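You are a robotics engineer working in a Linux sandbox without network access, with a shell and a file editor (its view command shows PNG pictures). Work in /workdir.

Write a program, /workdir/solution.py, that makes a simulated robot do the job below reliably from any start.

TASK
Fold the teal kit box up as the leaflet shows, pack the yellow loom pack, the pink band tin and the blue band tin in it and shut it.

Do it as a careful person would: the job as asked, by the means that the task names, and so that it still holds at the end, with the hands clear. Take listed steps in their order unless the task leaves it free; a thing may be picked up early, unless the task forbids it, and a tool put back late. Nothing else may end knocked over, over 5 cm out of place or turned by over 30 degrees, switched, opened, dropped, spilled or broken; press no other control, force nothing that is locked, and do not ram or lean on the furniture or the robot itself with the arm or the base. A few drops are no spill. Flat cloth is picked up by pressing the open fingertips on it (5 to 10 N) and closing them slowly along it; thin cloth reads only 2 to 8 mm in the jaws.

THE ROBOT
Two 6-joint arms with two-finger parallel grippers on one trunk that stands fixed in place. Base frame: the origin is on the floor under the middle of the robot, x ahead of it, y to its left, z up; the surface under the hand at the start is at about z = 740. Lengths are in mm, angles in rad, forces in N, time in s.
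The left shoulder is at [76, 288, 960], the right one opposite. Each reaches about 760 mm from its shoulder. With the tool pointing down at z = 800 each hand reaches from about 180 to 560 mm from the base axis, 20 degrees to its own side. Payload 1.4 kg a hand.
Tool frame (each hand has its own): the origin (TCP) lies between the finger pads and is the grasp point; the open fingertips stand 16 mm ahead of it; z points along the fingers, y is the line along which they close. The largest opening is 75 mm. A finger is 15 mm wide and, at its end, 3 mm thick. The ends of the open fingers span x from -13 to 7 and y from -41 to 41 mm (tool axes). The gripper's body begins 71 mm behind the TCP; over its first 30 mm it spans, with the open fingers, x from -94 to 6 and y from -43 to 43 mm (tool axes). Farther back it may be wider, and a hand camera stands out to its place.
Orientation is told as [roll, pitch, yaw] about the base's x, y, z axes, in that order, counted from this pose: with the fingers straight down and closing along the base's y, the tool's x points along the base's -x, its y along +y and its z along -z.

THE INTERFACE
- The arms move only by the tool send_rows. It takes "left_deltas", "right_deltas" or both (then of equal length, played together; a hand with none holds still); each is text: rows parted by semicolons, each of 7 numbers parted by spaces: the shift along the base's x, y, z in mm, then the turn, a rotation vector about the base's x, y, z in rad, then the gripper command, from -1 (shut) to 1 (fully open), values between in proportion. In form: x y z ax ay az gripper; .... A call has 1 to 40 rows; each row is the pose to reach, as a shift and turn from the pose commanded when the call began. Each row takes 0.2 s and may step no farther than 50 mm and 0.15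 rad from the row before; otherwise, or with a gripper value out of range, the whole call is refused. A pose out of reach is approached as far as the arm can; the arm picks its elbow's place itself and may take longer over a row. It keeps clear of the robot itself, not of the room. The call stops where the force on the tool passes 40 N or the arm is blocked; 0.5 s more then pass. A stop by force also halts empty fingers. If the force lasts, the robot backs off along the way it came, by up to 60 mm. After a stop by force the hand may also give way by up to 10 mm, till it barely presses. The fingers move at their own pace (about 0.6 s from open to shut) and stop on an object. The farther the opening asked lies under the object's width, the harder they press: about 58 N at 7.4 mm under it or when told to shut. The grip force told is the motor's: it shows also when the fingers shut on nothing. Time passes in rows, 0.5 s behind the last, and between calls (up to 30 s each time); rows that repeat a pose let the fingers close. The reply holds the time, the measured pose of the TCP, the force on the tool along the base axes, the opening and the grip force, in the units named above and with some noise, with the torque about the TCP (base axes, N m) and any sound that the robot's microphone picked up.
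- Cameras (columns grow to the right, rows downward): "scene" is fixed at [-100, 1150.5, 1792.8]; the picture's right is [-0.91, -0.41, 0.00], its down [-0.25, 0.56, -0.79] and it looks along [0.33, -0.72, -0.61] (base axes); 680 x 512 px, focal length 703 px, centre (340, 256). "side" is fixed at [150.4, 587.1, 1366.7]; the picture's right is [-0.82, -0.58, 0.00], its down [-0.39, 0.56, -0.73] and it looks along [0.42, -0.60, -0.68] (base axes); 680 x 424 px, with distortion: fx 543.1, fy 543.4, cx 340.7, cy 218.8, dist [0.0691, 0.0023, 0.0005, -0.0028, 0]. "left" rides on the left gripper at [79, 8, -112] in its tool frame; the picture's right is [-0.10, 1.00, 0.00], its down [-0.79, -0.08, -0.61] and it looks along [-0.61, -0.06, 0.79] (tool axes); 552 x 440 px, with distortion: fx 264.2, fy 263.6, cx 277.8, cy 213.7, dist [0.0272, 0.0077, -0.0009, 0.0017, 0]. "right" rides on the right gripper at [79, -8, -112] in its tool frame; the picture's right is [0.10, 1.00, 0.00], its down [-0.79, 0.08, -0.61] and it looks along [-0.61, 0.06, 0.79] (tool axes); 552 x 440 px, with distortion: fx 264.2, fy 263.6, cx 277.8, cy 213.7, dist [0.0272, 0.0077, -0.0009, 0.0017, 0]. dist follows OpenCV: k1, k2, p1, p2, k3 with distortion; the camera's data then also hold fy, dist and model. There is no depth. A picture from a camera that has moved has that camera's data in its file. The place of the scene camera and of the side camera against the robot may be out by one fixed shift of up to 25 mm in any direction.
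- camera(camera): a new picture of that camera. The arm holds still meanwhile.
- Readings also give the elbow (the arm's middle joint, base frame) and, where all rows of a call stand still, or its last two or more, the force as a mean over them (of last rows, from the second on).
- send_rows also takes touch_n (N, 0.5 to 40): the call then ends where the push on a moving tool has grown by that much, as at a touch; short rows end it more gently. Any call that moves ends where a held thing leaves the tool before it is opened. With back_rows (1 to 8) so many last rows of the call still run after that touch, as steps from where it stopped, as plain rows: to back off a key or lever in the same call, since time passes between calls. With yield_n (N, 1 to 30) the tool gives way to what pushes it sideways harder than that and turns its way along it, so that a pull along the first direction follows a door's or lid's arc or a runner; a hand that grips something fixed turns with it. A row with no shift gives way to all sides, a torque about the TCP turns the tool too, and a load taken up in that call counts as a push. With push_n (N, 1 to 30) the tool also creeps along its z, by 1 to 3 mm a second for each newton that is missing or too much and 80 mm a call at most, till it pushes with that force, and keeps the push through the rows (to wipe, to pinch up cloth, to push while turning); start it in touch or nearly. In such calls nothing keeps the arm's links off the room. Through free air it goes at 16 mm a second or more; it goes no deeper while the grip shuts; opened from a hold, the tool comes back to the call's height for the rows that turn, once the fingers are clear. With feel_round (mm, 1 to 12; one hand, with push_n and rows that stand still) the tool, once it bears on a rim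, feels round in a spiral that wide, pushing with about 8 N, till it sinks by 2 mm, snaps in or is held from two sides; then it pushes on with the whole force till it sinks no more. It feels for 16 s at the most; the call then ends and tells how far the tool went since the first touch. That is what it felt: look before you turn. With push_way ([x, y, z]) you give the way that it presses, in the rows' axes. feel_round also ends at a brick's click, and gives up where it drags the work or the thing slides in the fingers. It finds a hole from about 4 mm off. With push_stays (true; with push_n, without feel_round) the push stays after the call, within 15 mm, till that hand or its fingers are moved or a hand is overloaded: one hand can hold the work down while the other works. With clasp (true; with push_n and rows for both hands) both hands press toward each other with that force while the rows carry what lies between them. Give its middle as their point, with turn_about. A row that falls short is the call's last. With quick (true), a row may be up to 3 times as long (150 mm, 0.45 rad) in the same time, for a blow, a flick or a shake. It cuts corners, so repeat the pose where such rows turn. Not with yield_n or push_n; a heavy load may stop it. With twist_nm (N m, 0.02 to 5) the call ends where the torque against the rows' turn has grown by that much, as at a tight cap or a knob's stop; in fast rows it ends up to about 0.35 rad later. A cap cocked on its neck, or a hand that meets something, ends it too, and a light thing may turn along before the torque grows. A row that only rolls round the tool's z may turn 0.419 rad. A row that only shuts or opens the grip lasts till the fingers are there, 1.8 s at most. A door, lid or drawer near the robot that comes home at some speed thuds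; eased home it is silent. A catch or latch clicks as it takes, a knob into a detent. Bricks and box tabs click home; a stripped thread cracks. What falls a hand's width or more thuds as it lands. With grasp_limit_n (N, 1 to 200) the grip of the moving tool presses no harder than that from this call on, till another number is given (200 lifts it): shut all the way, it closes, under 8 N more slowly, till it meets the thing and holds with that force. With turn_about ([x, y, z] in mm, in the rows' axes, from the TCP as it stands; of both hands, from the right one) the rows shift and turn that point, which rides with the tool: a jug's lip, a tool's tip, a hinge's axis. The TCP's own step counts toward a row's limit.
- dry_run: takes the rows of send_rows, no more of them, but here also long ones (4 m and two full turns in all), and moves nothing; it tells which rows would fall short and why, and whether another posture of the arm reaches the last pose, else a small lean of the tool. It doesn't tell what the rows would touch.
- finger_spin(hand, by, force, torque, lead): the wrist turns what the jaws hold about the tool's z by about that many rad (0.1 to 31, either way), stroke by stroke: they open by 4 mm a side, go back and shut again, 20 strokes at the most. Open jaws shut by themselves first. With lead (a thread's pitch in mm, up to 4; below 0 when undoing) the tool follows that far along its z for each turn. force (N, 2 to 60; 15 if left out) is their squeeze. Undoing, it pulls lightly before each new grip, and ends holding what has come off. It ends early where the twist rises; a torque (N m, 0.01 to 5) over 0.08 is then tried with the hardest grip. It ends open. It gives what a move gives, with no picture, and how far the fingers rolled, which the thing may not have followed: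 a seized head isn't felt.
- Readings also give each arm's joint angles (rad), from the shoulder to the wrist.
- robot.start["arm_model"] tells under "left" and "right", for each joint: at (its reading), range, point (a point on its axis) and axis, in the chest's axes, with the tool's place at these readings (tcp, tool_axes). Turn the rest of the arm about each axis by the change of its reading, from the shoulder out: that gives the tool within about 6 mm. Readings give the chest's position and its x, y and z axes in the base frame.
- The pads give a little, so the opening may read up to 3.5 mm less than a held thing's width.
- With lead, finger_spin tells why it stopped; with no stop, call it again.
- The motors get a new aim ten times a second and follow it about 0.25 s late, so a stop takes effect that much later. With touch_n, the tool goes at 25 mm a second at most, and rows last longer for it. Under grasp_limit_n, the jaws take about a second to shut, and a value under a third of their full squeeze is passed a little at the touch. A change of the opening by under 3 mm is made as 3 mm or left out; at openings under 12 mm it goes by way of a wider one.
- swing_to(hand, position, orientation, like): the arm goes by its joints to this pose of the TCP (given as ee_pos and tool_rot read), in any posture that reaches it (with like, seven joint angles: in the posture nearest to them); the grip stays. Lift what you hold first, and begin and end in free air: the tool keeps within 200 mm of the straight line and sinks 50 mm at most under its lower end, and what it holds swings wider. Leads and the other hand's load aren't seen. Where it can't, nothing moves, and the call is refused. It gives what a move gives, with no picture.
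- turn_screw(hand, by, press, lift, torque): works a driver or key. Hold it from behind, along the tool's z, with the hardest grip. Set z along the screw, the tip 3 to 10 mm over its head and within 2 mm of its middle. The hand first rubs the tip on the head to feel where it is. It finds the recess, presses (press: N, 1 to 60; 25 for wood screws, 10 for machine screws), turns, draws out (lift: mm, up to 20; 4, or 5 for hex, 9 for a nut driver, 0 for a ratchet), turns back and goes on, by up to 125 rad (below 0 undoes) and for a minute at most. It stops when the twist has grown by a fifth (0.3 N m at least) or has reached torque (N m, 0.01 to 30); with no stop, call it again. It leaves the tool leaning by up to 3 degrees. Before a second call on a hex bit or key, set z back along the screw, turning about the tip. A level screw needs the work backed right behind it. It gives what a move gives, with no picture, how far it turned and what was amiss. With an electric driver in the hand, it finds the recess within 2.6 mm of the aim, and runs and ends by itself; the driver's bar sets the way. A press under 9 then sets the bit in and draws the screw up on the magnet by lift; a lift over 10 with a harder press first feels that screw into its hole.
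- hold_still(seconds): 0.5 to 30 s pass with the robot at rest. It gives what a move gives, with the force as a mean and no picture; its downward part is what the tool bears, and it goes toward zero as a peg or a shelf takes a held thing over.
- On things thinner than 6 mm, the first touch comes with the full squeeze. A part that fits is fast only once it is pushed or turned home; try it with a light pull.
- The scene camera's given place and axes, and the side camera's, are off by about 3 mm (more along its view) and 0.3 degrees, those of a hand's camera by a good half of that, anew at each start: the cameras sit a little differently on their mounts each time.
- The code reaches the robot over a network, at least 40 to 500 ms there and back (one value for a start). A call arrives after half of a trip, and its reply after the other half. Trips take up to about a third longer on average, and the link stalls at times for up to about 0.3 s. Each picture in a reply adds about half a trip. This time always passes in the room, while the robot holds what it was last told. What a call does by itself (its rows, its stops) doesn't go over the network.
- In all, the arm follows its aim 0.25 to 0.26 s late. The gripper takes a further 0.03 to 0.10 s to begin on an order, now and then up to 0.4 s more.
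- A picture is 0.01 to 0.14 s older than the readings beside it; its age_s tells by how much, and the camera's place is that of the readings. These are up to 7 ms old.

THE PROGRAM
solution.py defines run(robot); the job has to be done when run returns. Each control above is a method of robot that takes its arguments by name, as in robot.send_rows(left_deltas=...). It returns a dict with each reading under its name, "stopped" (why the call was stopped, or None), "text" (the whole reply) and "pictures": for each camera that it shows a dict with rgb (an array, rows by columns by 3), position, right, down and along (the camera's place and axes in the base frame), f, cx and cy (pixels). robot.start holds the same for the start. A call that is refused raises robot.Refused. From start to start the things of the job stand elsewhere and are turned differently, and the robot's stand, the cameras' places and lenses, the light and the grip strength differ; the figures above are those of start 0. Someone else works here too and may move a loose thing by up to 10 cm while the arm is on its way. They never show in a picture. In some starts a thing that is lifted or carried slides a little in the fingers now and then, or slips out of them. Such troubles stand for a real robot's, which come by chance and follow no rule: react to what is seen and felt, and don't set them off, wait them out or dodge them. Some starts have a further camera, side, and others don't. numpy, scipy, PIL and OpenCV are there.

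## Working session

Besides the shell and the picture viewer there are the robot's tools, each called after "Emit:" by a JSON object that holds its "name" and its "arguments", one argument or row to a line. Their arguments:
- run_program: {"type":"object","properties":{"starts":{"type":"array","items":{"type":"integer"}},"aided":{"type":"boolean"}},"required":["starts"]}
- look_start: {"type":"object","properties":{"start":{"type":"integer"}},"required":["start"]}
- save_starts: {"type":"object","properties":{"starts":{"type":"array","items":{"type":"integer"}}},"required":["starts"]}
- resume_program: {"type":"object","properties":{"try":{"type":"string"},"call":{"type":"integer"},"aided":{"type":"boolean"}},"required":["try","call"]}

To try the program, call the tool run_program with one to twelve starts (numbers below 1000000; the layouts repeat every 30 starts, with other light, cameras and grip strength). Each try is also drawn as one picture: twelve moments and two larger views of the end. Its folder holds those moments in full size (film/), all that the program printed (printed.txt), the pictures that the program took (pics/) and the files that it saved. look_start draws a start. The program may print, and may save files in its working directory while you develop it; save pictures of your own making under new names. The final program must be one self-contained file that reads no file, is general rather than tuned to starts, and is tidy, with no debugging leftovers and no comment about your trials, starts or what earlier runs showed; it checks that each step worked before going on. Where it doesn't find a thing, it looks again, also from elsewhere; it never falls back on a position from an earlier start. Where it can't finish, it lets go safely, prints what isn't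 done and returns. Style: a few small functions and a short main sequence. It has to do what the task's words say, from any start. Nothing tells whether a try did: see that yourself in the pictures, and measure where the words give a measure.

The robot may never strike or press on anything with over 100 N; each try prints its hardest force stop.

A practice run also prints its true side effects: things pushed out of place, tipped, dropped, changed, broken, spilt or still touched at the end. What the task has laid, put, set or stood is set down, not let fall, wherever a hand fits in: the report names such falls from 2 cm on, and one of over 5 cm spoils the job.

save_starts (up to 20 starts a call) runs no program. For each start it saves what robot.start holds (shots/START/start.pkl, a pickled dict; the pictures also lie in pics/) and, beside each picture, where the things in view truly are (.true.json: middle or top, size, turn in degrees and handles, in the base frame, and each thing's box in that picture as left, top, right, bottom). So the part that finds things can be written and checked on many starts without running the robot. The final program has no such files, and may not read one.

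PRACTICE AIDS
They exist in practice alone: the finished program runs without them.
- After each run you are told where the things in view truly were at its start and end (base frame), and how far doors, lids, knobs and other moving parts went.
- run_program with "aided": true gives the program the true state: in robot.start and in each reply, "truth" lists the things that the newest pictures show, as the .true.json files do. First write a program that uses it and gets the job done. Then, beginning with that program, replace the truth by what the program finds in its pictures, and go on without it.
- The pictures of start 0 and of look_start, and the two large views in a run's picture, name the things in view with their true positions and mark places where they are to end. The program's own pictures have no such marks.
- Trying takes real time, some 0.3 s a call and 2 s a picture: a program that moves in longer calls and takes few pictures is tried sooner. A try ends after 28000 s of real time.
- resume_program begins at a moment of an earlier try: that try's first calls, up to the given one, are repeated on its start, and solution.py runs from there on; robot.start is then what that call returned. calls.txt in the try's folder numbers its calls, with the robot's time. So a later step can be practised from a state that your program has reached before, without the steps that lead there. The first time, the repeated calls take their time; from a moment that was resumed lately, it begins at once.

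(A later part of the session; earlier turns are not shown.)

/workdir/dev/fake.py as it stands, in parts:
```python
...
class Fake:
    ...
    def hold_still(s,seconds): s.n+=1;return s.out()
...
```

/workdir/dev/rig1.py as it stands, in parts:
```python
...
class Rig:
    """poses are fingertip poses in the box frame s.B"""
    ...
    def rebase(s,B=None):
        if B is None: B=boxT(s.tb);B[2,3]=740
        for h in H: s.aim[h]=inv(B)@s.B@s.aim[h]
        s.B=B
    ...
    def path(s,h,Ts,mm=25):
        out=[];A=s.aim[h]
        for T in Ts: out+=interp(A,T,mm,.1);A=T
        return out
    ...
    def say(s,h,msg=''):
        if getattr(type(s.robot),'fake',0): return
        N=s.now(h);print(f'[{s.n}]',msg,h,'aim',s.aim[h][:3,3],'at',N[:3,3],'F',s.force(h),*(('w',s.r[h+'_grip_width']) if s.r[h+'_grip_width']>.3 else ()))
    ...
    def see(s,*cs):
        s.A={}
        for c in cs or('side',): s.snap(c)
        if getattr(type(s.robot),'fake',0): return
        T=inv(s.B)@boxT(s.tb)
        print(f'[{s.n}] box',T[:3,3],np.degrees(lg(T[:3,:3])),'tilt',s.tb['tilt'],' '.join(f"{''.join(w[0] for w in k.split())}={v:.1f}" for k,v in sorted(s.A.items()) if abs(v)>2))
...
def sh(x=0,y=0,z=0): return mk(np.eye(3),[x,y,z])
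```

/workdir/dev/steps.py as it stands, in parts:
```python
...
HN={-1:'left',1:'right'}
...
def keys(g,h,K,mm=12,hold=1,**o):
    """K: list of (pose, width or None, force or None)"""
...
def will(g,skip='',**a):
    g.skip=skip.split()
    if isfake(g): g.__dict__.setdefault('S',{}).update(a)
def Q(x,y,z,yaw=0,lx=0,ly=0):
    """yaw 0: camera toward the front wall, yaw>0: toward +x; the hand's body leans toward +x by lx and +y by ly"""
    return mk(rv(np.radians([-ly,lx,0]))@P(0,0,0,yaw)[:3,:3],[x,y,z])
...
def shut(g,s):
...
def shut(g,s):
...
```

```bash
cd /workdir; cat dev/rig1.py dev/boxm.py
```

```text
import numpy as np,pickle,os
from kin import *
from rig0 import interp,H
from util import camT,boxT
import flat
from scipy.optimize import least_squares
np.set_printoptions(precision=1,suppress=True,linewidth=200)
LOG=[]
KP=np.array([80,80,80,10,10,10.]);SG=np.array([.4,.6,.7,.06,.06,.05])
FR=np.array([.22,.35,.28,.065,.05,.05])
TIP=mk(np.eye(3),[0,0,16])
class Rig:
    """poses are fingertip poses in the box frame s.B"""
    def __init__(s,robot,state=None):
        s.robot=robot;s.r=robot.start;s.dz={h:0. for h in H};s.sg={h:np.zeros(6) for h in H};s.ql={};s.F={h:np.zeros(3) for h in H}
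        if isinstance(state,tuple):
            import glob
            state=glob.glob(f'/workdir/runs/{state[0]:03d}*')[0]+f'/st{state[1]}.pkl'
        if state:
            s.__dict__.update(pickle.load(open(state,'rb')));return
        s.K={h:Kin(s.r['arm_model'][h]) for h in H};s.dq={h:np.zeros(6) for h in H}
        s.cmd={h:read(s.r,h) for h in H};s.g={h:1. for h in H};s.n=0;s.A={};s.off={h:np.zeros(3) for h in H};s.note(s.r['truth'])
        s.aim={h:s.now(h) for h in H}
    def save(s,name):
        pickle.dump({k:v for k,v in s.__dict__.items() if k not in('robot','r')},open(f'{name}.pkl','wb'));print('SAVED',name,'call',s.n,os.getcwd())
    def auto(s): s.qq={h:s.q(h) for h in H};pickle.dump({k:v for k,v in s.__dict__.items() if k not in('robot','r')},open(f'st{s.n}.pkl','wb'))
    def note(s,tr):
        for t in tr:
            if 'now' in t:
                s.A[t['name'][13:]]=t['now']
                if not getattr(type(s.robot),'fake',0): s.__dict__.setdefault('S',{})[''.join(w[0] for w in t['name'][13:].split())]=t['now']
            if t['name']=='teal kit box': s.tb=t
        if not hasattr(s,'B'): s.B=boxT(s.tb);s.B[2,3]=740
    def rebase(s,B=None):
        if B is None: B=boxT(s.tb);B[2,3]=740
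        for h in H: s.aim[h]=inv(B)@s.B@s.aim[h]
        s.B=B
    def q(s,h): return s.K[h].ik(read(s.r,h),np.array(s.r[h+'_joint angles'])[JI])[0]
    def now(s,h): return sh(0,0,-s.dz[h])@inv(s.B)@s.K[h].fk(s.q(h)+s.dq[h])@TIP
    def Jt(s,h,q):
        T,J=s.K[h].jac(q);return s.B[:3,:3].T@(J[:3]+np.cross(J[3:].T,T[:3,2]*16).T)/1000
    def force(s,h):
        q=s.q(h);e=s.K[h].ik(s.cmd[h],q)[0]-q-s.sg[h]*FR/KP
        return np.linalg.lstsq(s.Jt(h,q).T/SG[:,None],KP*e/SG,rcond=None)[0]
    def play(s,paths,grips=None,forces=None,**o):
        n=max(len(p) for p in paths.values());P={};G={}
        for h,p in paths.items():
            q=s.q(h)+s.dq[h];P[h]=[]
            if not hasattr(s,'F'): s.F={h:np.zeros(3) for h in H}
            F=list((forces or {}).get(h,[s.F[h]]));F=(F+[F[-1]]*n)[:n];s.F[h]=np.array(F[-1],float)
            for T,f in zip((p+[p[-1]]*n)[:n],F):
                q,e=s.K[h].ik(s.B@sh(0,0,s.dz[h])@T@inv(TIP),q);s.sg[h]=np.clip(s.sg[h]+(q-s.ql.get(h,q))/.003,-1,1);s.ql[h]=q;m=s.K[h].margin(q-s.dq[h])
                if e>1 or m.min()<.01: raise RuntimeError(f'{h} unreachable {T[:3,3]} {np.degrees(q)} {e}')
                W=s.K[h].fk(q-s.dq[h]+(s.Jt(h,q).T@f+s.sg[h]*FR)/KP*(not getattr(type(s.robot),'fake',0)));W[:3,3]+=s.off[h];P[h].append(W)
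            G[h]=(grips or {}).get(h,[s.g[h]]);G[h]=(list(G[h])+[G[h][-1]]*n)[:n];s.g[h]=G[h][-1];s.aim[h]=p[-1]
        if getattr(type(s.robot),'fake',0) and getattr(s,'S',None) is not None:
            import boxm;m={}
            for h,p in paths.items():
                for T,gg in zip(p,G[h]):
                    for k,d in boxm.near(T@inv(TIP),(gg+1)*37.5,1 if h=='left' else -1,s.S,getattr(s,'skip',()) or ()).items(): m[(h[0],)+k]=min(m.get((h[0],)+k,99),d)
            if m: print(f'   @{s.n+1}',' '.join(f"{'/'.join(k)}:{d:.0f}" for k,d in m.items()))
        Q={h:[s.cmd[h]] for h in P};G2={h:[] for h in P}
        for i in range(n):
            k=max(len(interp(Q[h][-1],P[h][i],48,.145)) for h in P)
            for h in P:
                A=Q[h][-1];w=lg(P[h][i][:3,:3]@A[:3,:3].T);Q[h]+=[mk(rv(w*j/k)@A[:3,:3],A[:3,3]+(P[h][i][:3,3]-A[:3,3])*j/k) for j in range(1,k+1)];G2[h]+=[G[h][i]]*k
        P={h:Q[h][1:] for h in P};G=G2;n=len(G[h])
        for i in range(0,n,40):
            kw={}
            for h,p in P.items():
                p=p[i:i+40];C=s.cmd[h]
                kw[h+'_deltas']=';'.join(' '.join('%.4f'%v for v in[*(T[:3,3]-C[:3,3]),*lg(T[:3,:3]@C[:3,:3].T),g]) for T,g in zip(p,G[h][i:]))
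                s.cmd[h]=p[-1]
            s.r=s.robot.send_rows(**kw,**o);s.n+=1
            for h in paths: LOG.append(dict(h=h,n=s.n,qc=s.K[h].ik(s.cmd[h],s.q(h))[0],q=s.q(h),F=s.r.get(h+'_mean force',s.r[h+'_wrist_force']),F1=s.r[h+'_wrist_force'],M=s.r[h+'_ft_torque'],stop=s.r['stopped']))
            odd=[l for l in s.r['text'].split('\n') if not l.startswith(('left_','right_','chest','clock','left joints','right joints'))]
            odd=[l for l in odd if not l.startswith('stops so far')]
            if odd: print('   !',s.n,odd)
            if s.r['stopped'] and 'left the tool' in s.r['stopped']:
                for h in H: s.cmd[h]=read(s.r,h)
                break
            if s.r['stopped']: s.robot.camera(camera='scene');raise SystemExit
            if s.r['stopped']:
                for h in paths: s.cmd[h]=read(s.r,h);s.aim[h]=s.now(h);s.off[h]=np.zeros(3);s.F[h]=np.zeros(3)
                break
        s.auto();return s.r
    def path(s,h,Ts,mm=25):
        out=[];A=s.aim[h]
        for T in Ts: out+=interp(A,T,mm,.1);A=T
        return out
    def go(s,h,*Ts,mm=25,hold=1,g=None,F=None,**o):
        if g is not None: s.g[h]=g
        if not hasattr(s,'F'): s.F={h:np.zeros(3) for h in H}
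        p=s.path(h,Ts or [s.aim[h]],mm);F=s.F[h] if F is None else np.array(F,float)
        n=int(np.linalg.norm(F-s.F[h])/2.5)+1;p=p+[p[-1]]*max(0,n-len(p))
        return s.play({h:p+[p[-1]]*hold},forces={h:[s.F[h]+(F-s.F[h])*(k+1)/len(p) for k in range(len(p))]},**o)
    def shifted(s,h,d): T=s.aim[h].copy();T[:3,3]+=d;return T
    def land(s,h,z,F):
        T=s.aim[h].copy();T[2,3]=z;s.go(h,T,mm=6,F=[0,0,-2.5],hold=2);T=T.copy();T[2,3]=s.now(h)[2,3];s.go(h,T,F=F,hold=2)
    def settle(s,h,n=2,mask=(1,1,1)):
        for _ in range(n):
            e=(s.aim[h][:3,3]-s.now(h)[:3,3])*mask
            if np.linalg.norm(e)<.7: break
            s.off[h]=s.off[h]+s.B[:3,:3]@e*.8;s.play({h:[s.aim[h]]*3})
    def say(s,h,msg=''):
        if getattr(type(s.robot),'fake',0): return
        N=s.now(h);print(f'[{s.n}]',msg,h,'aim',s.aim[h][:3,3],'at',N[:3,3],'F',s.force(h),*(('w',s.r[h+'_grip_width']) if s.r[h+'_grip_width']>.3 else ()))
    def snap(s,c):
        r=s.robot.camera(camera=c);s.n+=1;s.note(r['truth']);s.auto();return r['pictures'][c]
    def see(s,*cs):
        s.A={}
        for c in cs or('side',): s.snap(c)
        if getattr(type(s.robot),'fake',0): return
        T=inv(s.B)@boxT(s.tb)
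        print(f'[{s.n}] box',T[:3,3],np.degrees(lg(T[:3,:3])),'tilt',s.tb['tilt'],' '.join(f"{''.join(w[0] for w in k.split())}={v:.1f}" for k,v in sorted(s.A.items()) if abs(v)>2))
    def calibrate(s,h,poses):
        obs=[];Bz=s.B@mk(np.eye(3),[0,0,.8])
        for T in poses:
            s.go(h,T,mm=35);p=s.snap(h)
            if p is None: continue
            M=inv(read(s.r,h))@camT(p)
            C,n,e=flat.fit_multi(p,inv(Bz)@s.K[h].fk(s.q(h)+s.dq[h])@M)
            if n>80: obs.append((s.q(h),Bz@C@inv(M)))
            def res(x): return np.r_[np.concatenate([np.r_[(A:=s.K[h].fk(q+x))[:3,3]-G[:3,3],200*lg(A[:3,:3]@G[:3,:3].T)] for q,G in obs]),x*20]
            x=least_squares(res,s.dq[h]);s.dq[h]=x.x;print(h,n,np.degrees(x.x),np.abs(x.fun).max().round(1));s.aim[h]=s.now(h)
def P(x,y,z,yaw=0,pitch=0,roll=0):
    """yaw 0: camera toward the front wall; pitch>0: fingers point away from the camera side; roll>0: fingers point to the tool's left"""
    return ftool([x,y,z],yaw+90,-pitch,roll)
def sh(x=0,y=0,z=0): return mk(np.eye(3),[x,y,z])
import numpy as np,cv2
from kin import *
from scipy.spatial import ConvexHull
def mirror(p): return p+[(-x,y) for x,y in p[::-1]]
# name: parent, hinge point, outward way, outline
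PAN={'floor':(None,(0,0),(0,1),mirror([(85.7,-51),(85.7,51)])),
 'fw':('floor',(0,-51),(0,-1),mirror([(83.3,-51),(83.3,-101.2),(10.5,-101.2),(7.5,-94),(0.1,-91)])),
 'bw':('floor',(0,51),(0,1),mirror([(83.3,51),(83.3,100),(77.2,101)])),
 'l':('bw',(0,101),(0,1),mirror([(77.2,101),(77.2,200.6)])),
 'tf':('l',(0,200.6),(0,1),mirror([(72,200.6),(72,228),(65.6,241.5),(52,245.8)]))}
for c,s in(('l',-1),('r',1)):
    m=lambda p,t=1:[(s*x,t*y) for x,y in p]
    ear=[(83.3,53),(129.8,57),(129.8,84),(105,98.3),(83.3,99.6)]
    PAN[c+'fe']=('fw',(s*83.3,-75),(s,0),m(ear,-1));PAN[c+'be']=('bw',(s*83.3,75),(s,0),m(ear))
    PAN[c+'lw']=('l',(s*77.2,150),(s,0),m([(77.2,103.5),(86,106),(96.4,113),(107.5,127),(118.5,146),(118.5,182),(77.2,196.5)]))
    PAN[c+'ow']=('floor',(s*85.7,0),(s,0),m([(85.7,-52.6),(135.7,-52.6),(135.7,52.6),(85.7,52.6)]))
    PAN[c+'wt']=(c+'ow',(s*135.7,0),(s,0),m([(135.7,-48.8),(140.4,-48.6),(140.4,48.6),(135.7,48.8)]))
    PAN[c+'iw']=(c+'wt',(s*140.4,0),(s,0),m([(140.4,-48.6),(189,-45.7),(189,45.7),(140.4,48.6)]))
def frames(A):
    T={}
    for k,(p,h,n,_) in PAN.items():
        if p is None: T[k]=mk(np.eye(3),[0,0,.75]);continue
        R=rv(np.array([n[1],-n[0],0])*np.radians(A.get(k,0)));h=np.array([*h,0]);T[k]=T[p]@mk(R,h-R@h)
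    return T
def _pts(o):
    o=np.array(o,float);E=[np.linspace(a,b,int(np.linalg.norm(b-a)/2.5)+2) for a,b in zip(o,np.roll(o,-1,0))]
    G=np.stack(np.meshgrid(*[np.arange(a+1,b,3) for a,b in zip(o.min(0),o.max(0))]),-1).reshape(-1,2)
    G=np.array([g for g in G if cv2.pointPolygonTest(o.astype(np.float32),tuple(g),False)>0]).reshape(-1,2);P=np.vstack(E+[G]);return np.c_[P,np.zeros(len(P)),np.ones(len(P))]
PTS={k:_pts(v[3]) for k,v in PAN.items()}
import body
_H={}
def hulls(w,side):
    k=(round(w),side)
    if k not in _H:
        p=body.hand(max(k[0],0),side);p['wrist']=body.cyl((-44,0,-150),(-44,0,-200),38);_H[k]={n:ConvexHull(v).equations for n,v in p.items()}
    return _H[k]
def near(T,w,side,A,skip=(),lim=4):
    """T: TCP in the box frame"""
    out={};F=frames(A);Ti=inv(T)
    for k,P in PTS.items():
        if k in skip: continue
        Q=P@(Ti@F[k]).T
        if np.linalg.norm(Q[:,:3]-[0,0,-80],axis=1).min()>170: continue
        for n,E in hulls(w,side).items():
            d=(Q@E.T).max(1).min()-.75
            if d<lim: out[(k,n)]=d
    return out
```

```bash
cd /workdir; cat dev/kin.py dev/body.py dev/fake.py dev/show.py dev/util.py dev/flat.py dev/reach.py dev/rig0.py
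```

```text
import numpy as np
from scipy.spatial.transform import Rotation as Rot
R0=np.diag([-1.,1,-1])
JI=[0,1,3,4,5,6]
def mk(R,p):
    T=np.eye(4);T[:3,:3]=R;T[:3,3]=p;return T
def inv(T): return mk(T[:3,:3].T,-T[:3,:3].T@T[:3,3])
def rv(v):
    v=np.asarray(v,float);a=np.linalg.norm(v)
    if a<1e-12: return np.eye(3)
    x,y,z=v/a;K=np.array([[0,-z,y],[z,0,-x],[-y,x,0]]);return np.eye(3)+np.sin(a)*K+(1-np.cos(a))*K@K
def lg(R): return Rot.from_matrix(R).as_rotvec()
def read(r,h): return mk(Rot.from_euler('xyz',r[h+'_tool_rot']).as_matrix()@R0,r[h+'_ee_pos'])
def tool(p,roll=0,pitch=0,yaw=0): return mk(Rot.from_euler('xyz',[roll,pitch,yaw],degrees=True).as_matrix()@R0,p)
def ftool(p,yaw=0,pitch=0,roll=0): return mk(Rot.from_euler('ZYX',[yaw,pitch,roll],degrees=True).as_matrix()@R0,p)
class Kin:
    def __init__(s,m,chest=(0,0,960)):
        s.at=np.array(m['at'])[JI];s.rng=np.array(m['range'])[JI];s.pt=np.array(m['point'])[JI]+chest
        s.ax=np.array(m['axis'])[JI];s.ax/=np.linalg.norm(s.ax,axis=1)[:,None]
        U,_,V=np.linalg.svd(np.array(m['tool_axes']).T);s.T0=mk(U@V,np.array(m['tcp'])+chest)
    def fk(s,q,full=False):
        T=np.eye(4);A=[];P=[]
        for i in range(6):
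            A.append(T[:3,:3]@s.ax[i]);P.append(T[:3,:3]@s.pt[i]+T[:3,3])
            R=rv(s.ax[i]*(q[i]-s.at[i]));T=T@mk(R,s.pt[i]-R@s.pt[i])
        T=T@s.T0
        return (T,np.array(A),np.array(P)) if full else T
    def jac(s,q):
        T,A,P=s.fk(q,True);return T,np.vstack([np.cross(A,T[:3,3]-P).T,A.T])
    def ik(s,G,q=None,clip=False):
        q=np.array(s.at if q is None else q,float)
        for _ in range(60):
            T,J=s.jac(q);e=np.r_[G[:3,3]-T[:3,3],200*lg(G[:3,:3]@T[:3,:3].T)];J[3:]*=200
            if np.linalg.norm(e)<.02: break
            d=np.linalg.solve(J.T@J+25*np.eye(6),J.T@e);q+=d*min(1,.4/np.abs(d).max())
            if clip:q=np.clip(q,*s.rng.T)
        return q,np.linalg.norm(e)
    def margin(s,q): return np.minimum(q-s.rng[:,0],s.rng[:,1]-q)
import numpy as np,cv2
from kin import *
from util import proj,camT
from scipy.spatial import ConvexHull
def boxp(x,y,z): return np.array([[a,b,c] for a in x for b in y for c in z],float)
def cyl(a,b,r,n=10):
    a,b=np.array(a,float),np.array(b,float);d=(b-a)/np.linalg.norm(b-a);u=np.cross(d,[.3,.5,.8]);u/=np.linalg.norm(u);v=np.cross(d,u)
    c=r*(np.cos(t:=np.arange(n)*2*np.pi/n)[:,None]*u+np.sin(t)[:,None]*v);return np.vstack([a+c,b+c])
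def hand(w,side):
    out={}
    for s in(1,-1):
        F=np.vstack([boxp((-5,6),(0,3),(16,)),boxp((-45,6),(0,22),(-60,)),boxp((-45,6),(0,22),(-71,))]);F[:,1]=(F[:,1]+w/2)*s;out['f%d'%s]=F
    out['palm']=boxp((-94,6),(-43,43),(-71,-101))
    out['motor']=cyl((-44,0,-100),(-44,0,-150),33)
    out['rod']=cyl((-15,0,-112),(80,8*side,-116),7)
    out['cam']=boxp((68,96),(8*side-12,8*side+12),(-128,-104))
    return out
def draw(im,p,C,parts,col):
    for V in parts:
        uv=proj(p,C,V).astype(np.float32);cv2.polylines(im,[(cv2.convexHull(uv)*16).astype(np.int32)],True,col,1,cv2.LINE_AA,4)
def tf(T,V): return V@T[:3,:3].T+T[:3,3]
def line(a,b,r,n): return np.c_[np.linspace(a,b,n),np.linspace(*(r if np.ndim(r) else (r,r)),n)]
def spheres(K,q,w,side):
    T,A,P=K.fk(q,True);S=[]
    for s in(1,-1):
        S+=[line((0,s*(w/2+1.5),13),(-5,s*(w/2+10),-62),(4,11),6),line((-8,s*(w/2+3),0),(-38,s*(w/2+10),-62),(5,11),5)]
    S+=[line((x,-30,-86),(x,30,-86),15,4) for x in(-9,-32,-56,-79)]
    S+=[line((-44,0,-115),(-44,0,-175),33,3),line((-10,0,-135),(78,8*side,-125),8,6),[[83,8*side,-122,18]]]
    S=np.vstack(S);S[:,:3]=tf(T,S[:,:3]);c=tf(T,np.array([-44,0,-166.]))
    return np.vstack([S,line(c+A[4]*40,c+A[4]*72,36,2),line(P[3]-A[3]*15,P[3]+A[3]*15,38,2),line(P[3],P[2],33,7),line(P[2],P[1],35,7)])
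def gap(a,b): return (np.linalg.norm(a[:,None,:3]-b[None,:,:3],axis=2)-a[:,3:]-b[:,3]).min()
def beam(a,x=150,z0=850,z1=900):
    a=a[:-4];return (np.hypot(np.maximum(a[:,0]-x,0),np.maximum(np.maximum(z0-a[:,2],a[:,2]-z1),0))-a[:,3]).min()
"""python3 dev/fake.py START [run call]: kinematic check of solution.py"""
import sys,os,pickle,glob;sys.path.insert(0,'/workdir/dev')
from kin import *
import body,util
H=('left','right')
class Fake:
    fake=True
    class Refused(Exception): pass
    def __init__(s,n,st=None):
        S=util.start(n);s.K={h:Kin(S['arm_model'][h]) for h in H};s.T={h:read(S,h) for h in H};s.q={h:s.K[h].at for h in H};s.w={h:75 for h in H};s.n=0;s.t=0
        s.q0={};s.truth=list(util.truth(n).values());s.dq={h:np.zeros(6) for h in H}
        if st:
            s.T=dict(st['cmd']);s.n=st['n'];s.truth=[st['tb']];s.w={h:(st['g'][h]+1)*37.5 for h in H};s.dq=st['dq']
            s.q={h:s.K[h].ik(s.T[h],st.get('qq',s.q)[h])[0] for h in H};s.first=True;s.q0=st['qq']
        s.start={**S,**s.out()}
    def out(s):
        o=dict(stopped=None,text='clock',truth=s.truth,clock=s.t)
        for h in H:
            j=np.zeros(7);j[JI]=s.q[h]
            o.update({h+'_ee_pos':s.T[h][:3,3],h+'_tool_rot':Rot.from_matrix(s.T[h][:3,:3]@R0).as_euler('xyz'),h+'_joint angles':j,h+'_wrist_force':np.zeros(3),h+'_ft_torque':np.zeros(3),h+'_grip_width':s.w[h],h+'_finger_force':0})
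        return o
    def send_rows(s,**k):
        R={h:np.array([r.split() for r in k[h+'_deltas'].split(';')],float) for h in H if h+'_deltas' in k};C=dict(s.T);s.n+=1;m=[999,999,999]
        for i in range(len(next(iter(R.values())))):
            s.t+=.2
            for h in R:
                r=R[h][i];T=mk(rv(r[3:6])@C[h][:3,:3],C[h][:3,3]+r[:3])
                assert np.linalg.norm(T[:3,3]-s.T[h][:3,3])<50 and np.linalg.norm(lg(T[:3,:3]@s.T[h][:3,:3].T))<.15,('step',s.n,i)
                s.T[h]=T;s.q0.pop(h,0);s.q[h]=s.K[h].ik(T,s.q[h])[0];s.w[h]=(r[6]+1)*37.5
            S=[body.spheres(s.K[h],s.q0.get(h,s.q[h])+s.dq[h],s.w[h],d) for h,d in zip(H,(1,-1))]
            m=np.minimum(m,[body.gap(*S),min(map(body.beam,S)),min((a[22:,2]-a[22:,3]).min() for a in S)-740])
        s.t+=.7
        if (m<[25,18,8]).any(): print(f'   #{s.n} arms {m[0]:.0f} beam {m[1]:.0f} table {m[2]:.0f}')
        return s.out()
    def camera(s,camera): s.n+=1;return dict(truth=s.truth,pictures={camera:None})
    def hold_still(s,seconds): s.n+=1;return s.out()
if __name__=='__main__':
    import runpy
    st=pickle.load(open(glob.glob(f'/workdir/runs/{int(sys.argv[2]):03d}*')[0]+f'/st{sys.argv[3]}.pkl','rb')) if len(sys.argv)>2 else None
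    os.makedirs('/tmp/fk',exist_ok=True);os.chdir('/tmp/fk');r=Fake(int(sys.argv[1]),st)
    runpy.run_path('/workdir/solution.py')['run'](r);print('ok',r.n,'calls',round(r.t),'s')
import sys;sys.path.insert(0,'/workdir/dev')
from util import *
import os
run=sorted(glob.glob('/workdir/runs/*'))[-1] if len(sys.argv)<2 or sys.argv[1]=='-' else glob.glob(f'/workdir/runs/{sys.argv[1]}*')[0]
pat=sys.argv[2] if len(sys.argv)>2 else ''
sl=sys.argv[3] if len(sys.argv)>3 else ':'
fs=[f for f in sorted(glob.glob(run+'/pics/*.png')) if any(p in os.path.basename(f) for p in pat.split(',')) and not os.path.basename(f).startswith('000')]
fs=eval(f'fs[{sl}]');fs=fs if isinstance(fs,list) else [fs]
ims=[]
for f in fs:
    p=loadpic(f);im=p['rgb']
    if p['f']<300: im=im[::-1,::-1][100:].copy()
    else:
        c=proj(p,camT(p),np.array(eval(os.environ.get('C','[345,20,770]')),float));d=np.linalg.norm(p['position']-[345,20,770]);r=int(p['f']/d*float(os.environ.get('R',210)))
        im=cv2.resize(cv2.getRectSubPix(im,(2*r,int(2*r*340/552)),tuple(map(float,c))),(552,340),interpolation=cv2.INTER_CUBIC)
    cv2.putText(im,os.path.basename(f)[:-4],(3,14),0,.5,(255,255,0),1);ims.append(im)
n=int(sys.argv[4]) if len(sys.argv)>4 else 3
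montage(ims,n,'/workdir/pics/a.png',float(sys.argv[5]) if len(sys.argv)>5 else .85);print(run,len(fs))
import json,glob,pickle,numpy as np,cv2
from scipy.spatial.transform import Rotation as Rot
def loadpic(path):
    p=json.load(open(path[:-4]+'.json')); p={k:(np.array(v) if isinstance(v,list) else v) for k,v in p.items()}
    p['rgb']=cv2.imread(path)[:,:,::-1].copy(); return p
def truth(s):
    T={}
    for f in sorted(glob.glob(f'/workdir/shots/{s}/pics/*.true.json')):
        for t in json.load(open(f))['things']: T[t['name']]=t
    return T
def start(s): return pickle.load(open(f'/workdir/shots/{s}/start.pkl','rb'))
def Kd(p): return np.array([[p['f'],0,p['cx']],[0,p.get('fy',p['f']),p['cy']],[0,0,1.]]),np.array(p.get('dist',[0,0,0,0,0]),float)
def camT(p):
    T=np.eye(4);M=np.array([p['right'],p['down'],p['along']]).T
    U,_,V=np.linalg.svd(M);T[:3,:3]=U@V;T[:3,3]=p['position'];return T
def proj(p,Tcam,P):
    q=(np.asarray(P,float)-Tcam[:3,3])@Tcam[:3,:3]
    x=q[...,0]/q[...,2];y=q[...,1]/q[...,2];K,d=Kd(p);r=x*x+y*y;k=1+d[0]*r+d[1]*r*r+d[4]*r**3
    return np.stack([K[0,0]*(x*k+2*d[2]*x*y+d[3]*(r+2*x*x))+K[0,2],K[1,1]*(y*k+d[2]*(r+2*y*y)+2*d[3]*x*y)+K[1,2]],-1)
def boxT(t):
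    T=np.eye(4);T[:3,:3]=Rot.from_euler('z',t['yaw'],degrees=True).as_matrix();T[:3,3]=t['centre'];return T
def rect(p,Tcam,x0,x1,y0,y1,s,z=0.75):
    X,Y=np.meshgrid(np.arange(x0,x1,1/s),np.arange(y1,y0,-1/s))
    uv=proj(p,Tcam,np.stack([X,Y,X*0+z],-1)).astype(np.float32)
    return cv2.remap(p['rgb'],uv[...,0],uv[...,1],cv2.INTER_CUBIC)
def montage(ims,n,path,f=1):
    h=max(i.shape[0] for i in ims);w=max(i.shape[1] for i in ims)
    ims=[np.pad(i,((0,h-i.shape[0]),(0,w-i.shape[1]),(0,0))) for i in ims]
    while len(ims)%n: ims.append(ims[0]*0)
    M=np.vstack([np.hstack(ims[i:i+n]) for i in range(0,len(ims),n)])
    if f!=1: M=cv2.resize(M,None,fx=f,fy=f,interpolation=cv2.INTER_AREA if f<1 else cv2.INTER_CUBIC)
    cv2.imwrite(path,M[:,:,::-1])
import numpy as np,cv2
from scipy.ndimage import map_coordinates
from scipy.optimize import least_squares
from kin import *
from util import proj,camT
HALF=[(0,-90),(7.5,-93),(10.5,-100.5),(83,-100.5),(83,-99),(104,-98),(129,-84),(129,-56),(129,-52),(135.7,-52),(135.7,-48.5),(189,-45.3),(189,45.3),(135.7,48.5),(135.7,52),(129,52),(129,56),(129,84),(104,98.5),(83,99.5),(77,102.5),(86,105),(96,112),(107,126),(117.5,146),(117.5,181),(77,195),(77,201),(71.5,201),(71.5,226),(66,239),(52,245),(0,245)]
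import os
if os.path.exists('/workdir/dev/half.npy'): HALF=[tuple(v) for v in np.load('/workdir/dev/half.npy')]
def samples(half=None,step=3):
    half=HALF if half is None else half
    P=[];N=[];I=[]
    for i,(a,b) in enumerate(zip(np.array(half[:-1]),np.array(half[1:]))):
        L=np.linalg.norm(b-a)
        if L<15: continue
        t=(b-a)/L
        for s in np.arange(3,L-2,step):
            for m in(1,-1): P.append([*((a+t*s)*[m,1]),0]);N.append([t[1]*m,-t[0],0]);I.append((i,s/L))
    return np.array(P),np.array(N),np.array(I)
def teal(rgb):
    f=rgb.astype(np.float32)+6;gb=(f[...,1]+f[...,2])/2
    return (gb-f[...,0])/(gb+f[...,0])
def upd(T,x): return T@mk(rv(x[:3]),x[3:6])
def find(p,te,red,T,P,N,rng):
    P=P.copy();P[:,2]=-.75*np.sign(((T[:3,3]-P)*N).sum(1))
    a=proj(p,T,P);n=proj(p,T,P+N)-a;tt=proj(p,T,P+np.cross(N,[0,0,1]))-a
    n2=np.stack([tt[:,1],-tt[:,0]],1);n2/=np.linalg.norm(n2,axis=1)[:,None];n=n2*np.sign((n2*n).sum(1))[:,None]
    s=np.arange(-rng-3,rng+3.1,0.5);q=a[:,None]+s[None,:,None]*n[:,None]
    v=map_coordinates(te,[q[...,1],q[...,0]],order=1,cval=np.nan);r=map_coordinates(red,[q[...,1],q[...,0]],order=1,cval=np.nan)
    sc=np.nan_to_num((v[:,:-12]-v[:,12:]>0.15)*(r[:,12:]>r[:,:-12]*1.6+10)*(r[:,7:-5]-r[:,5:-7]))
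    k=sc.argmax(1);ok=(sc.max(1)>8)&(((P-T[:3,3])@T[:3,2])>20)
    w=np.take_along_axis(r,k[:,None]+np.arange(13),1);lo=w[:,:2].mean(1);hi=w[:,-2:].mean(1)
    fr=np.clip((w-lo[:,None])/(hi-lo+1e-6)[:,None],0,1)
    off=s[k]+(6.25-.5*fr.sum(1));ok&=np.isfinite(off)
    return P,a+(np.nan_to_num(off)-.2)[:,None]*n,n,ok
def fit(p,T,half=None,rngs=(16,10,6,3,2,2),full=False):
    P0,N,I=samples(half);te=cv2.GaussianBlur(teal(p['rgb']),(0,0),0.8);red=p['rgb'][...,0].astype(np.float32)
    for rng in rngs:
        P,tgt,n,ok=find(p,te,red,T,P0,N,rng)
        if ok.sum()<40: return None,0,0
        x=least_squares(lambda x:((proj(p,upd(T,x),P[ok])-tgt[ok])*n[ok]).sum(1),np.zeros(6),loss='cauchy',f_scale=max(rng/5,.4),x_scale=[.003]*3+[1]*3)
        T=upd(T,x.x)
    if full: return T,(P[ok],tgt[ok],n[ok],N[ok],I[ok]),np.median(np.abs(x.fun))
    return T,(np.abs(x.fun)<1).sum(),np.median(np.abs(x.fun))
def fit_multi(p,T0,**k):
    best=(None,0,0)
    for dx in ([0,0,0],[.05,0,0],[-.05,0,0],[0,.05,0],[0,-.05,0]):
        r=fit(p,upd(T0,np.r_[dx,0,0,0]),**k)
        if r[1]>best[1]: best=r
    return best
import sys;sys.path.insert(0,'/workdir/dev')
from steps import *
import util,body
S=util.start(19);K={h:Kin(S['arm_model'][h]) for h in H}
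def margin(h,B,Ts,v=False):
    k=K[h];q=k.at.copy();m=99;why='';A=k.fk(q);bm=999
    for T in Ts:
        G=B@T@inv(TIP)
        for X in interp(A,G,200,.6): q,e=k.ik(X,q)
        A=G;g=np.degrees(k.margin(q))
        if e>1: return -99,'x',0
        bm=min(bm,body.beam(body.spheres(k,q,40,1 if h=='left' else -1)))
        if g.min()<m: m=g.min();why='123456'[g.argmin()]
    return m,why,bm
def table(name,h,Ts,xs=(330,375),ys=(-60,0,80,160,220),yaws=(0,15,30,45)):
    print(name,h)
    for x in xs:
        for y in ys: print(f'  {x} {y:4d}',*[ '%4.0f(%s)%s'%((r:=margin(h,mk(rv([0,0,np.radians(a-90)]),[x,y,740]),Ts))[0],r[1],'b' if r[2]<18 else ' ') for a in yaws])
if __name__=='__main__':
  for s in(-1,1):
    h=HN[s];I=lambda x,z,r,w=0:sh(s*x,0,z)@ry(s*r)@P(0,0,0,0,35,0)@sh(0,-s*w/2)
    table('ear',h,[Q(s*x,t*y,22,-s*90,s*45,0) for t in(1,-1) for x,y in((116,95),(61,48),(116,26))])
    table('roll',h,[I(205,8,45),I(95,82,35),I(53,50,30,42),I(83,22,-15)])
import numpy as np,pickle,time
from kin import *
H=('left','right')
def interp(A,B,mm,rad=0.12):
    d=B[:3,3]-A[:3,3];w=lg(B[:3,:3]@A[:3,:3].T);n=int(max(np.linalg.norm(d)/mm,np.linalg.norm(w)/rad))+1
    return [mk(rv(w*k/n)@A[:3,:3],A[:3,3]+d*k/n) for k in range(1,n+1)]
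class Rig:
    def __init__(s,robot):
        s.robot=robot;s.r=robot.start;s.cmd={h:read(s.r,h) for h in H};s.g={h:s.r[h+'_grip_width']/37.5-1 for h in H}
        s.g={h:float(np.clip(v,-1,1)) for h,v in s.g.items()}
        s.log=[]
    def q(s,h): return np.array(s.r[h+'_joint angles'])[JI]
    def play(s,paths,**o):
        n=max(len(p) for p in paths.values())
        for i in range(0,n,40):
            kw={}
            for h,p in paths.items():
                p=(p+[p[-1]]*n)[:n][i:i+40];C=s.cmd[h]
                kw[h+'_deltas']=';'.join(' '.join('%.4f'%v for v in[*(T[:3,3]-C[:3,3]),*lg(T[:3,:3]@C[:3,:3].T),s.g[h]]) for T in p)
                s.cmd[h]=p[-1]
            s.r=s.robot.send_rows(**kw,**o)
            odd=[l for l in s.r['text'].split('\n') if not l.startswith(('left_','right_','chest','clock','left joints','right joints'))]
            if odd: print('   !',odd,s.r['stopped'])
            if s.r['stopped'] or any('out of reach' in l for l in odd):
                for h in paths: s.cmd[h]=read(s.r,h)
                break
        return s.r
    def go(s,h,T,mm=30,hold=2,**o): return s.play({h:interp(s.cmd[h],T,mm)+[T]*hold},**o)
    def snap(s,c):
        r=s.robot.camera(camera=c);s.truth=r.get('truth');return r['pictures'][c]
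```

View /workdir/start0/pics/000_side.png

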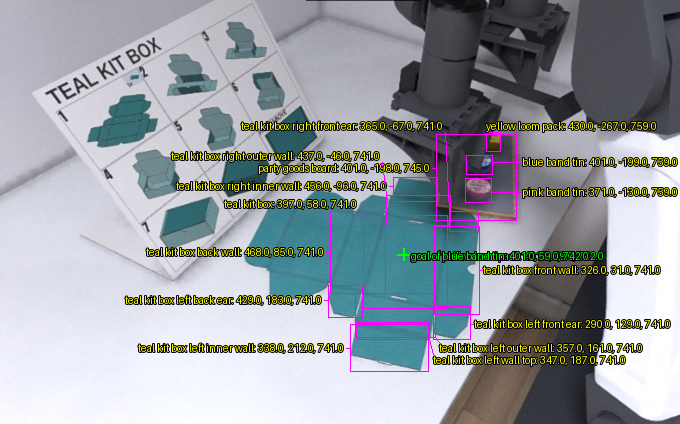

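```bash
cd /workdir; cat >> dev/steps.py <<'EOF'
def grab(g,s,x=50,ln=38,f=15,z=33):
    h=HN[s];G=Q(s*x,-51,z,s*90,s*ln,0);will(g,'fw')
    keys(g,h,[(sh(0,0,40)@G@sh(0,0,-30),30,O),G@sh(0,0,-35),G,(G,0),G,(G,None,[0,0,-f])],20,1);g.say(h,'grab')
def shut2(g,s,x=32):
    h=HN[s];will(g,'l tf');A=g.aim[h]
    keys(g,h,[(A,g.r[h+'_grip_width']+14),A@sh(0,0,-35)],8);g.say(h);g.see('scene')
    p=lambda z:Q(s*10,-35,z,s*90,s*10,0)
    keys(g,h,[(p(110),0),p(75)],12);g.say(h);g.see('scene')
    keys(g,h,[(p(56),None,[0,0,-3])],6);g.say(h);g.see('scene')
    keys(g,h,[(p(53),None,[0,0,-12])],6);g.say(h);g.see('scene')
    keys(g,h,[(p(53),None,O),p(100),sh(s*120,0,0)@p(140)],15);g.see('scene')
    g.robot.hold_still(seconds=5);g.n+=1;g.see('scene')
EOF
cat > solution.py <<'EOF'
import sys;sys.path.insert(0,'/workdir/dev')
from steps import *
def run(robot):
    g=Rig(robot,(63,398));h='left';r='right';g.rebase()
    will(g,'fw',fw=90,bw=90,lbe=90,rbe=90,lfe=90,rfe=90,low=90,lwt=90,liw=90,row=90,rwt=90,riw=90)
    grab(g,-1,50,54,z=38);shut(g,1);shut2(g,1)
EOF
python3 dev/fake.py 19 63 398
```

```text
   @399 l/low/f1:4 l/lwt/f1:1 l/liw/f1:1 l/lfe/f1:4 l/low/f-1:4 l/lfe/f-1:4 l/lwt/f-1:2 l/liw/f-1:2
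   @408 l/fw/f1:-1 l/fw/f-1:-1 l/lfe/f1:4 l/lfe/f-1:4 l/low/f1:4 l/low/f-1:4 l/lwt/f1:1 l/lwt/f-1:2 l/liw/f1:1 l/liw/f-1:2
   @412 r/fw/f1:-0
   @414 r/fw/f1:-2
ok 425 calls 37 s
```

Emit:
{"name": "resume_program", "arguments": {
  "try": "063_start19",
  "call": 398,
  "aided": true
}}

```text
start 19: the program ran to its end; ended at 732 s after 27 calls; force stops 0; side effects: kit box lid is still touched; kit box flap is still touched; picture: runs/064_start19/film.png
truly, at the start (base frame, mm): teal kit box middle [334.0, 22.0, 741.0], turned -115.0 degrees; yellow loom pack middle [396.0, -427.0, 758.0], turned 152.0 degrees; teal kit box inside top [338.0, 20.0, 742.0], turned -115.0 degrees; pink band tin middle [467.0, -295.0, 757.0], turned 152.0 degrees; blue band tin middle [431.0, -361.0, 757.0], turned 152.0 degrees; teal kit box front wall middle [266.0, 53.0, 741.0], turned to 0.0 degrees (shut 90.0, open 0.0); teal kit box right front ear middle [223.0, -43.0, 741.0], turned to -0.0 degrees (shut 90.0, open 0.0); teal kit box right outer wall middle [288.0, -79.0, 741.0], turned to -0.0 degrees (shut 90.0, open 0.0); teal kit box right wall top middle [277.0, -104.0, 741.0], turned to -0.0 degrees (shut 90.0, open 0.0); teal kit box right inner wall middle [265.0, -128.0, 741.0], turned to -0.0 degrees (shut 90.0, open 0.0); teal kit box right back ear middle [358.0, -105.0, 741.0], turned to 0.0 degrees (shut 90.0, open 0.0); teal kit box back wall middle [403.0, -10.0, 741.0], turned to -0.0 degrees (shut 90.0, open 0.0); teal kit box left front ear middle [311.0, 149.0, 741.0], turned to -0.0 degrees (shut 90.0, open 0.0); teal kit box left outer wall middle [381.0, 123.0, 741.0], turned to -0.0 degrees (shut 90.0, open 0.0);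 party goods board middle [431.0, -361.0, 744.0], turned 152.0 degrees; teal kit box left wall top middle [392.0, 148.0, 741.0], turned to -0.0 degrees (shut 90.0, open 0.0)
truly, at the end (base frame, mm): teal kit box middle [296.0, -44.0, 789.0], turned -75.0 degrees; yellow loom pack middle [398.0, -427.0, 758.0], turned 152.0 degrees; teal kit box inside top [300.0, -43.0, 787.0], turned -75.0 degrees; pink band tin middle [465.0, -304.0, 757.0], turned 144.0 degrees; blue band tin middle [463.0, -349.0, 757.0], turned 153.0 degrees; teal kit box tuck flap middle [360.0, -24.0, 871.0], turned to 172.0 degrees (shut 90.0, open 0.0); teal kit box right lid wing middle [366.0, -102.0, 847.0], turned to 95.4 degrees (shut 90.0, open 0.0); teal kit box lid middle [364.0, -24.0, 843.0], turned to 42.4 degrees (shut 90.0, open 0.0); teal kit box right wall top middle [350.0, -115.0, 830.0], turned to 88.0 degrees (shut 90.0, open 0.0); teal kit box right inner wall middle [334.0, -117.0, 811.0], turned to 91.1 degrees (shut 90.0, open 0.0); teal kit box right outer wall middle [335.0, -122.0, 811.0], turned to 89.4 degrees (shut 90.0, open 0.0); teal kit box front wall middle [274.0, -49.0, 840.0], turned to 90.6 degrees (shut 90.0, open 0.0); teal kit box right back ear middle [355.0, -115.0, 791.0], turned to 89.4 degrees (shut 90.0, open 0.0); teal kit box back wall middle [350.0, -30.0, 775.0], turned to 89.3 degrees (shut 90.0, open 0.0); teal kit box left lid wing middle [326.0, 46.0, 842.0], turned to 91.5 degrees (shut 90.0, open 0.0); teal kit box left wall top middle [305.0, 46.0, 824.0], turned to 91.1 degrees (shut 90.0, open 0.0)
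truly, parts that move: teal kit box front wall turns from 90 (shut) to 0 (open) degrees: 0 at the start, 0 to 91.5 on the way, 90.6 at the end; teal kit box right front ear turns from 90 (shut) to 0 (open) degrees: -0 at the start, -0 to -0 on the way, -0 at the end; teal kit box right outer wall turns from 90 (shut) to 0 (open) degrees: -0 at the start, -0 to 89.5 on the way, 89.4 at the end; teal kit box right wall top turns from 90 (shut) to 0 (open) degrees: -0 at the start, -0 to 88 on the way, 88 at the end; teal kit box right inner wall turns from 90 (shut) to 0 (open) degrees: -0 at the start, -0 to 91.1 on the way, 91.1 at the end; teal kit box right back ear turns from 90 (shut) to 0 (open) degrees: 0 at the start, 0 to 89.5 on the way, 89.4 at the end; teal kit box back wall turns from 90 (shut) to 0 (open) degrees: -0 at the start, -0 to 91.5 on the way, 89.3 at the end; teal kit box left front ear turns from 90 (shut) to 0 (open) degrees: -0 at the start, -0 to 89.5 on the way, 89.5 at the end
2.  150.3] F [-0.5  0.6 -0.7] w 32.4
[403] box [-0.9  4.4  1. ] [0. 0. 1.] tilt 0 bw=90.7 fw=90.0 lfe=89.4 liw=87.9 llw=91.5 low=89.5 lwt=91.2 l=16.3 riw=91.1 rlw=95.5 rwt=88.0 tf=88.3
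[404]  right aim [ 32.   11.5 117.7] at [ 31.5   4.9 118.7] F [-0.7  1.7 -1.8] w 26.1
[405] box [-0.9  4.4  1. ] [0. 0. 1.] tilt 0 fw=90.0 lfe=89.4 liw=87.9 llw=91.5 low=89.5 lwt=91.2 l=29.4 riw=91.1 rlw=95.5 row=89.5 rwt=88.0 tf=121.6
[406]  right aim [ 32.   17.4 117.6] at [ 31.6  14.3 121.3] F [-1.   1.6 -2.2] w 6.9
[407] box [-0.9  4.4  1. ] [0. 0. 1.] tilt 0 fw=89.9 lfe=89.4 liw=87.9 llw=91.5 low=89.5 lwt=91.2 l=29.2 riw=91.1 rlw=95.5 row=89.5 rwt=88.0 tf=164.1
[409] box [-0.9  4.4  1. ] [0. 0. 1.] tilt 0 bw=90.2 fw=89.9 liw=87.9 llw=91.5 lwt=91.2 l=29.2 rbe=89.4 riw=91.1 rlw=95.5 row=89.5 rwt=88.0 tf=164.1
[410]  right aim [ 32.  -22.2  84.4] at [ 28.  -18.9  90.5] F [-0.7  1.  -2.1] w 26.1
[411] box [-0.1  7.3  1. ] [0. 0. 1.] tilt 0 bw=91.5 fw=89.9 lfe=89.4 llw=91.5 lwt=91.2 l=55.1 rbe=89.5 riw=91.1 rlw=95.5 row=89.5 rwt=88.0 tf=120.9
[412]  right aim [ 32.  -32.9  62.3] at [ 28.7 -30.9  67.1] F [-0.8  1.6 -2.4] w 33.3
[413] box [0.8 7.  1. ] [0. 0. 1.] tilt 0 bw=91.5 fw=89.9 lfe=89.4 llw=91.5 lwt=91.2 l=71.6 rbe=89.5 riw=91.1 rlw=95.5 row=89.5 rwt=88.0 tf=104.1
[414]  right aim [ 45.1 -52.2  88.3] at [ 45.5 -54.3  85.8] F [-1.1  1.  -1.4] w 47.1
[415] box [ 19.8 -18.8   1. ] [ 0.  0. -5.] tilt 0 bw=91.5 fw=89.9 llw=91.5 lwt=91.2 l=54.0 rbe=89.5 riw=91.1 rlw=95.5 row=89.5 rwt=88.0 tf=104.9
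[416]  right aim [ 10. -35.  75.] at [  5.6 -25.6  82.9] F [ 0.2 -0.6 -2.1] w 3.3
[417] box [-26.9 -73.5  51. ] [0. 0. 0.] tilt 81 bw=87.6 fw=91.5 lfe=89.5 llw=91.5 l=87.3 rbe=89.4 riw=91.1 rlw=95.4 row=89.4 rwt=88.0 tf=172.0
[418]  right aim [ 10. -35.  56.] at [  5.3 -25.7  78.1] F [ -1.4   1.3 -10.1] w 3.3
[419] box [-26.9 -73.5  51. ] [0. 0. 0.] tilt 81 bw=83.8 fw=91.5 lfe=89.5 llw=91.5 l=90.7 rbe=89.4 riw=91.1 rlw=95.4 row=89.4 rwt=88.0 tf=172.0
[420]  right aim [ 10. -35.  53.] at [  5.  -26.5  75.4] F [ -2.2   2.3 -19.3] w 3.3
[421] box [-26.9 -73.5  51. ] [0. 0. 0.] tilt 81 bw=83.5 fw=91.5 lfe=89.5 llw=91.5 l=90.9 rbe=89.4 riw=91.1 rlw=95.4 row=89.4 rwt=88.0 tf=172.0
[423] box [ 100.3 -108.7   49. ] [0. 0. 1.] tilt 41 bw=89.2 fw=90.7 liw=88.0 llw=91.5 lwt=91.1 l=42.4 rbe=89.4 riw=91.1 rlw=95.4 row=89.4 rwt=88.0 tf=172.0
[425] box [  99.6 -107.4   49. ] [0. 0. 0.] tilt 40 bw=89.3 fw=90.6 liw=88.0 llw=91.5 lwt=91.1 l=42.4 rbe=89.4 riw=91.1 rlw=95.4 row=89.4 rwt=88.0 tf=172.0
```

```bash
cd /workdir; head -12 runs/064*/printed.txt; C=[330,20,800] R=170 python3 dev/show.py - scene 0:9 3 .8
```

```text
[399] grab left aim [-50. -51.  38.] at [-52.7 -48.7  34.9] F [ -1.3  -1.8 -12. ] w 1.5
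[401] box [-0.9  4.4  1. ] [0. 0. 1.] tilt 0 bw=89.4 fw=90.0 lfe=89.4 liw=87.9 llw=91.5 low=89.5 lwt=91.2 l=-43.2 riw=91.1 rlw=95.5 tf=72.5
[402]  right aim [ 32.   23.8 148.8] at [ 30.   22.  150.3] F [-0.5  0.6 -0.7] w 32.4
[403] box [-0.9  4.4  1. ] [0. 0. 1.] tilt 0 bw=90.7 fw=90.0 lfe=89.4 liw=87.9 llw=91.5 low=89.5 lwt=91.2 l=16.3 riw=91.1 rlw=95.5 rwt=88.0 tf=88.3
[404]  right aim [ 32.   11.5 117.7] at [ 31.5   4.9 118.7] F [-0.7  1.7 -1.8] w 26.1
[405] box [-0.9  4.4  1. ] [0. 0. 1.] tilt 0 fw=90.0 lfe=89.4 liw=87.9 llw=91.5 low=89.5 lwt=91.2 l=29.4 riw=91.1 rlw=95.5 row=89.5 rwt=88.0 tf=121.6
[406]  right aim [ 32.   17.4 117.6] at [ 31.6  14.3 121.3] F [-1.   1.6 -2.2] w 6.9
[407] box [-0.9  4.4  1. ] [0. 0. 1.] tilt 0 fw=89.9 lfe=89.4 liw=87.9 llw=91.5 low=89.5 lwt=91.2 l=29.2 riw=91.1 rlw=95.5 row=89.5 rwt=88.0 tf=164.1
[409] box [-0.9  4.4  1. ] [0. 0. 1.] tilt 0 bw=90.2 fw=89.9 liw=87.9 llw=91.5 lwt=91.2 l=29.2 rbe=89.4 riw=91.1 rlw=95.5 row=89.5 rwt=88.0 tf=164.1
[410]  right aim [ 32.  -22.2  84.4] at [ 28.  -18.9  90.5] F [-0.7  1.  -2.1] w 26.1
[411] box [-0.1  7.3  1. ] [0. 0. 1.] tilt 0 bw=91.5 fw=89.9 lfe=89.4 llw=91.5 lwt=91.2 l=55.1 rbe=89.5 riw=91.1 rlw=95.5 row=89.5 rwt=88.0 tf=120.9
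[412]  right aim [ 32.  -32.9  62.3] at [ 28.7 -30.9  67.1] F [-0.8  1.6 -2.4] w 33.3
/workdir/runs/064_start19 9
```

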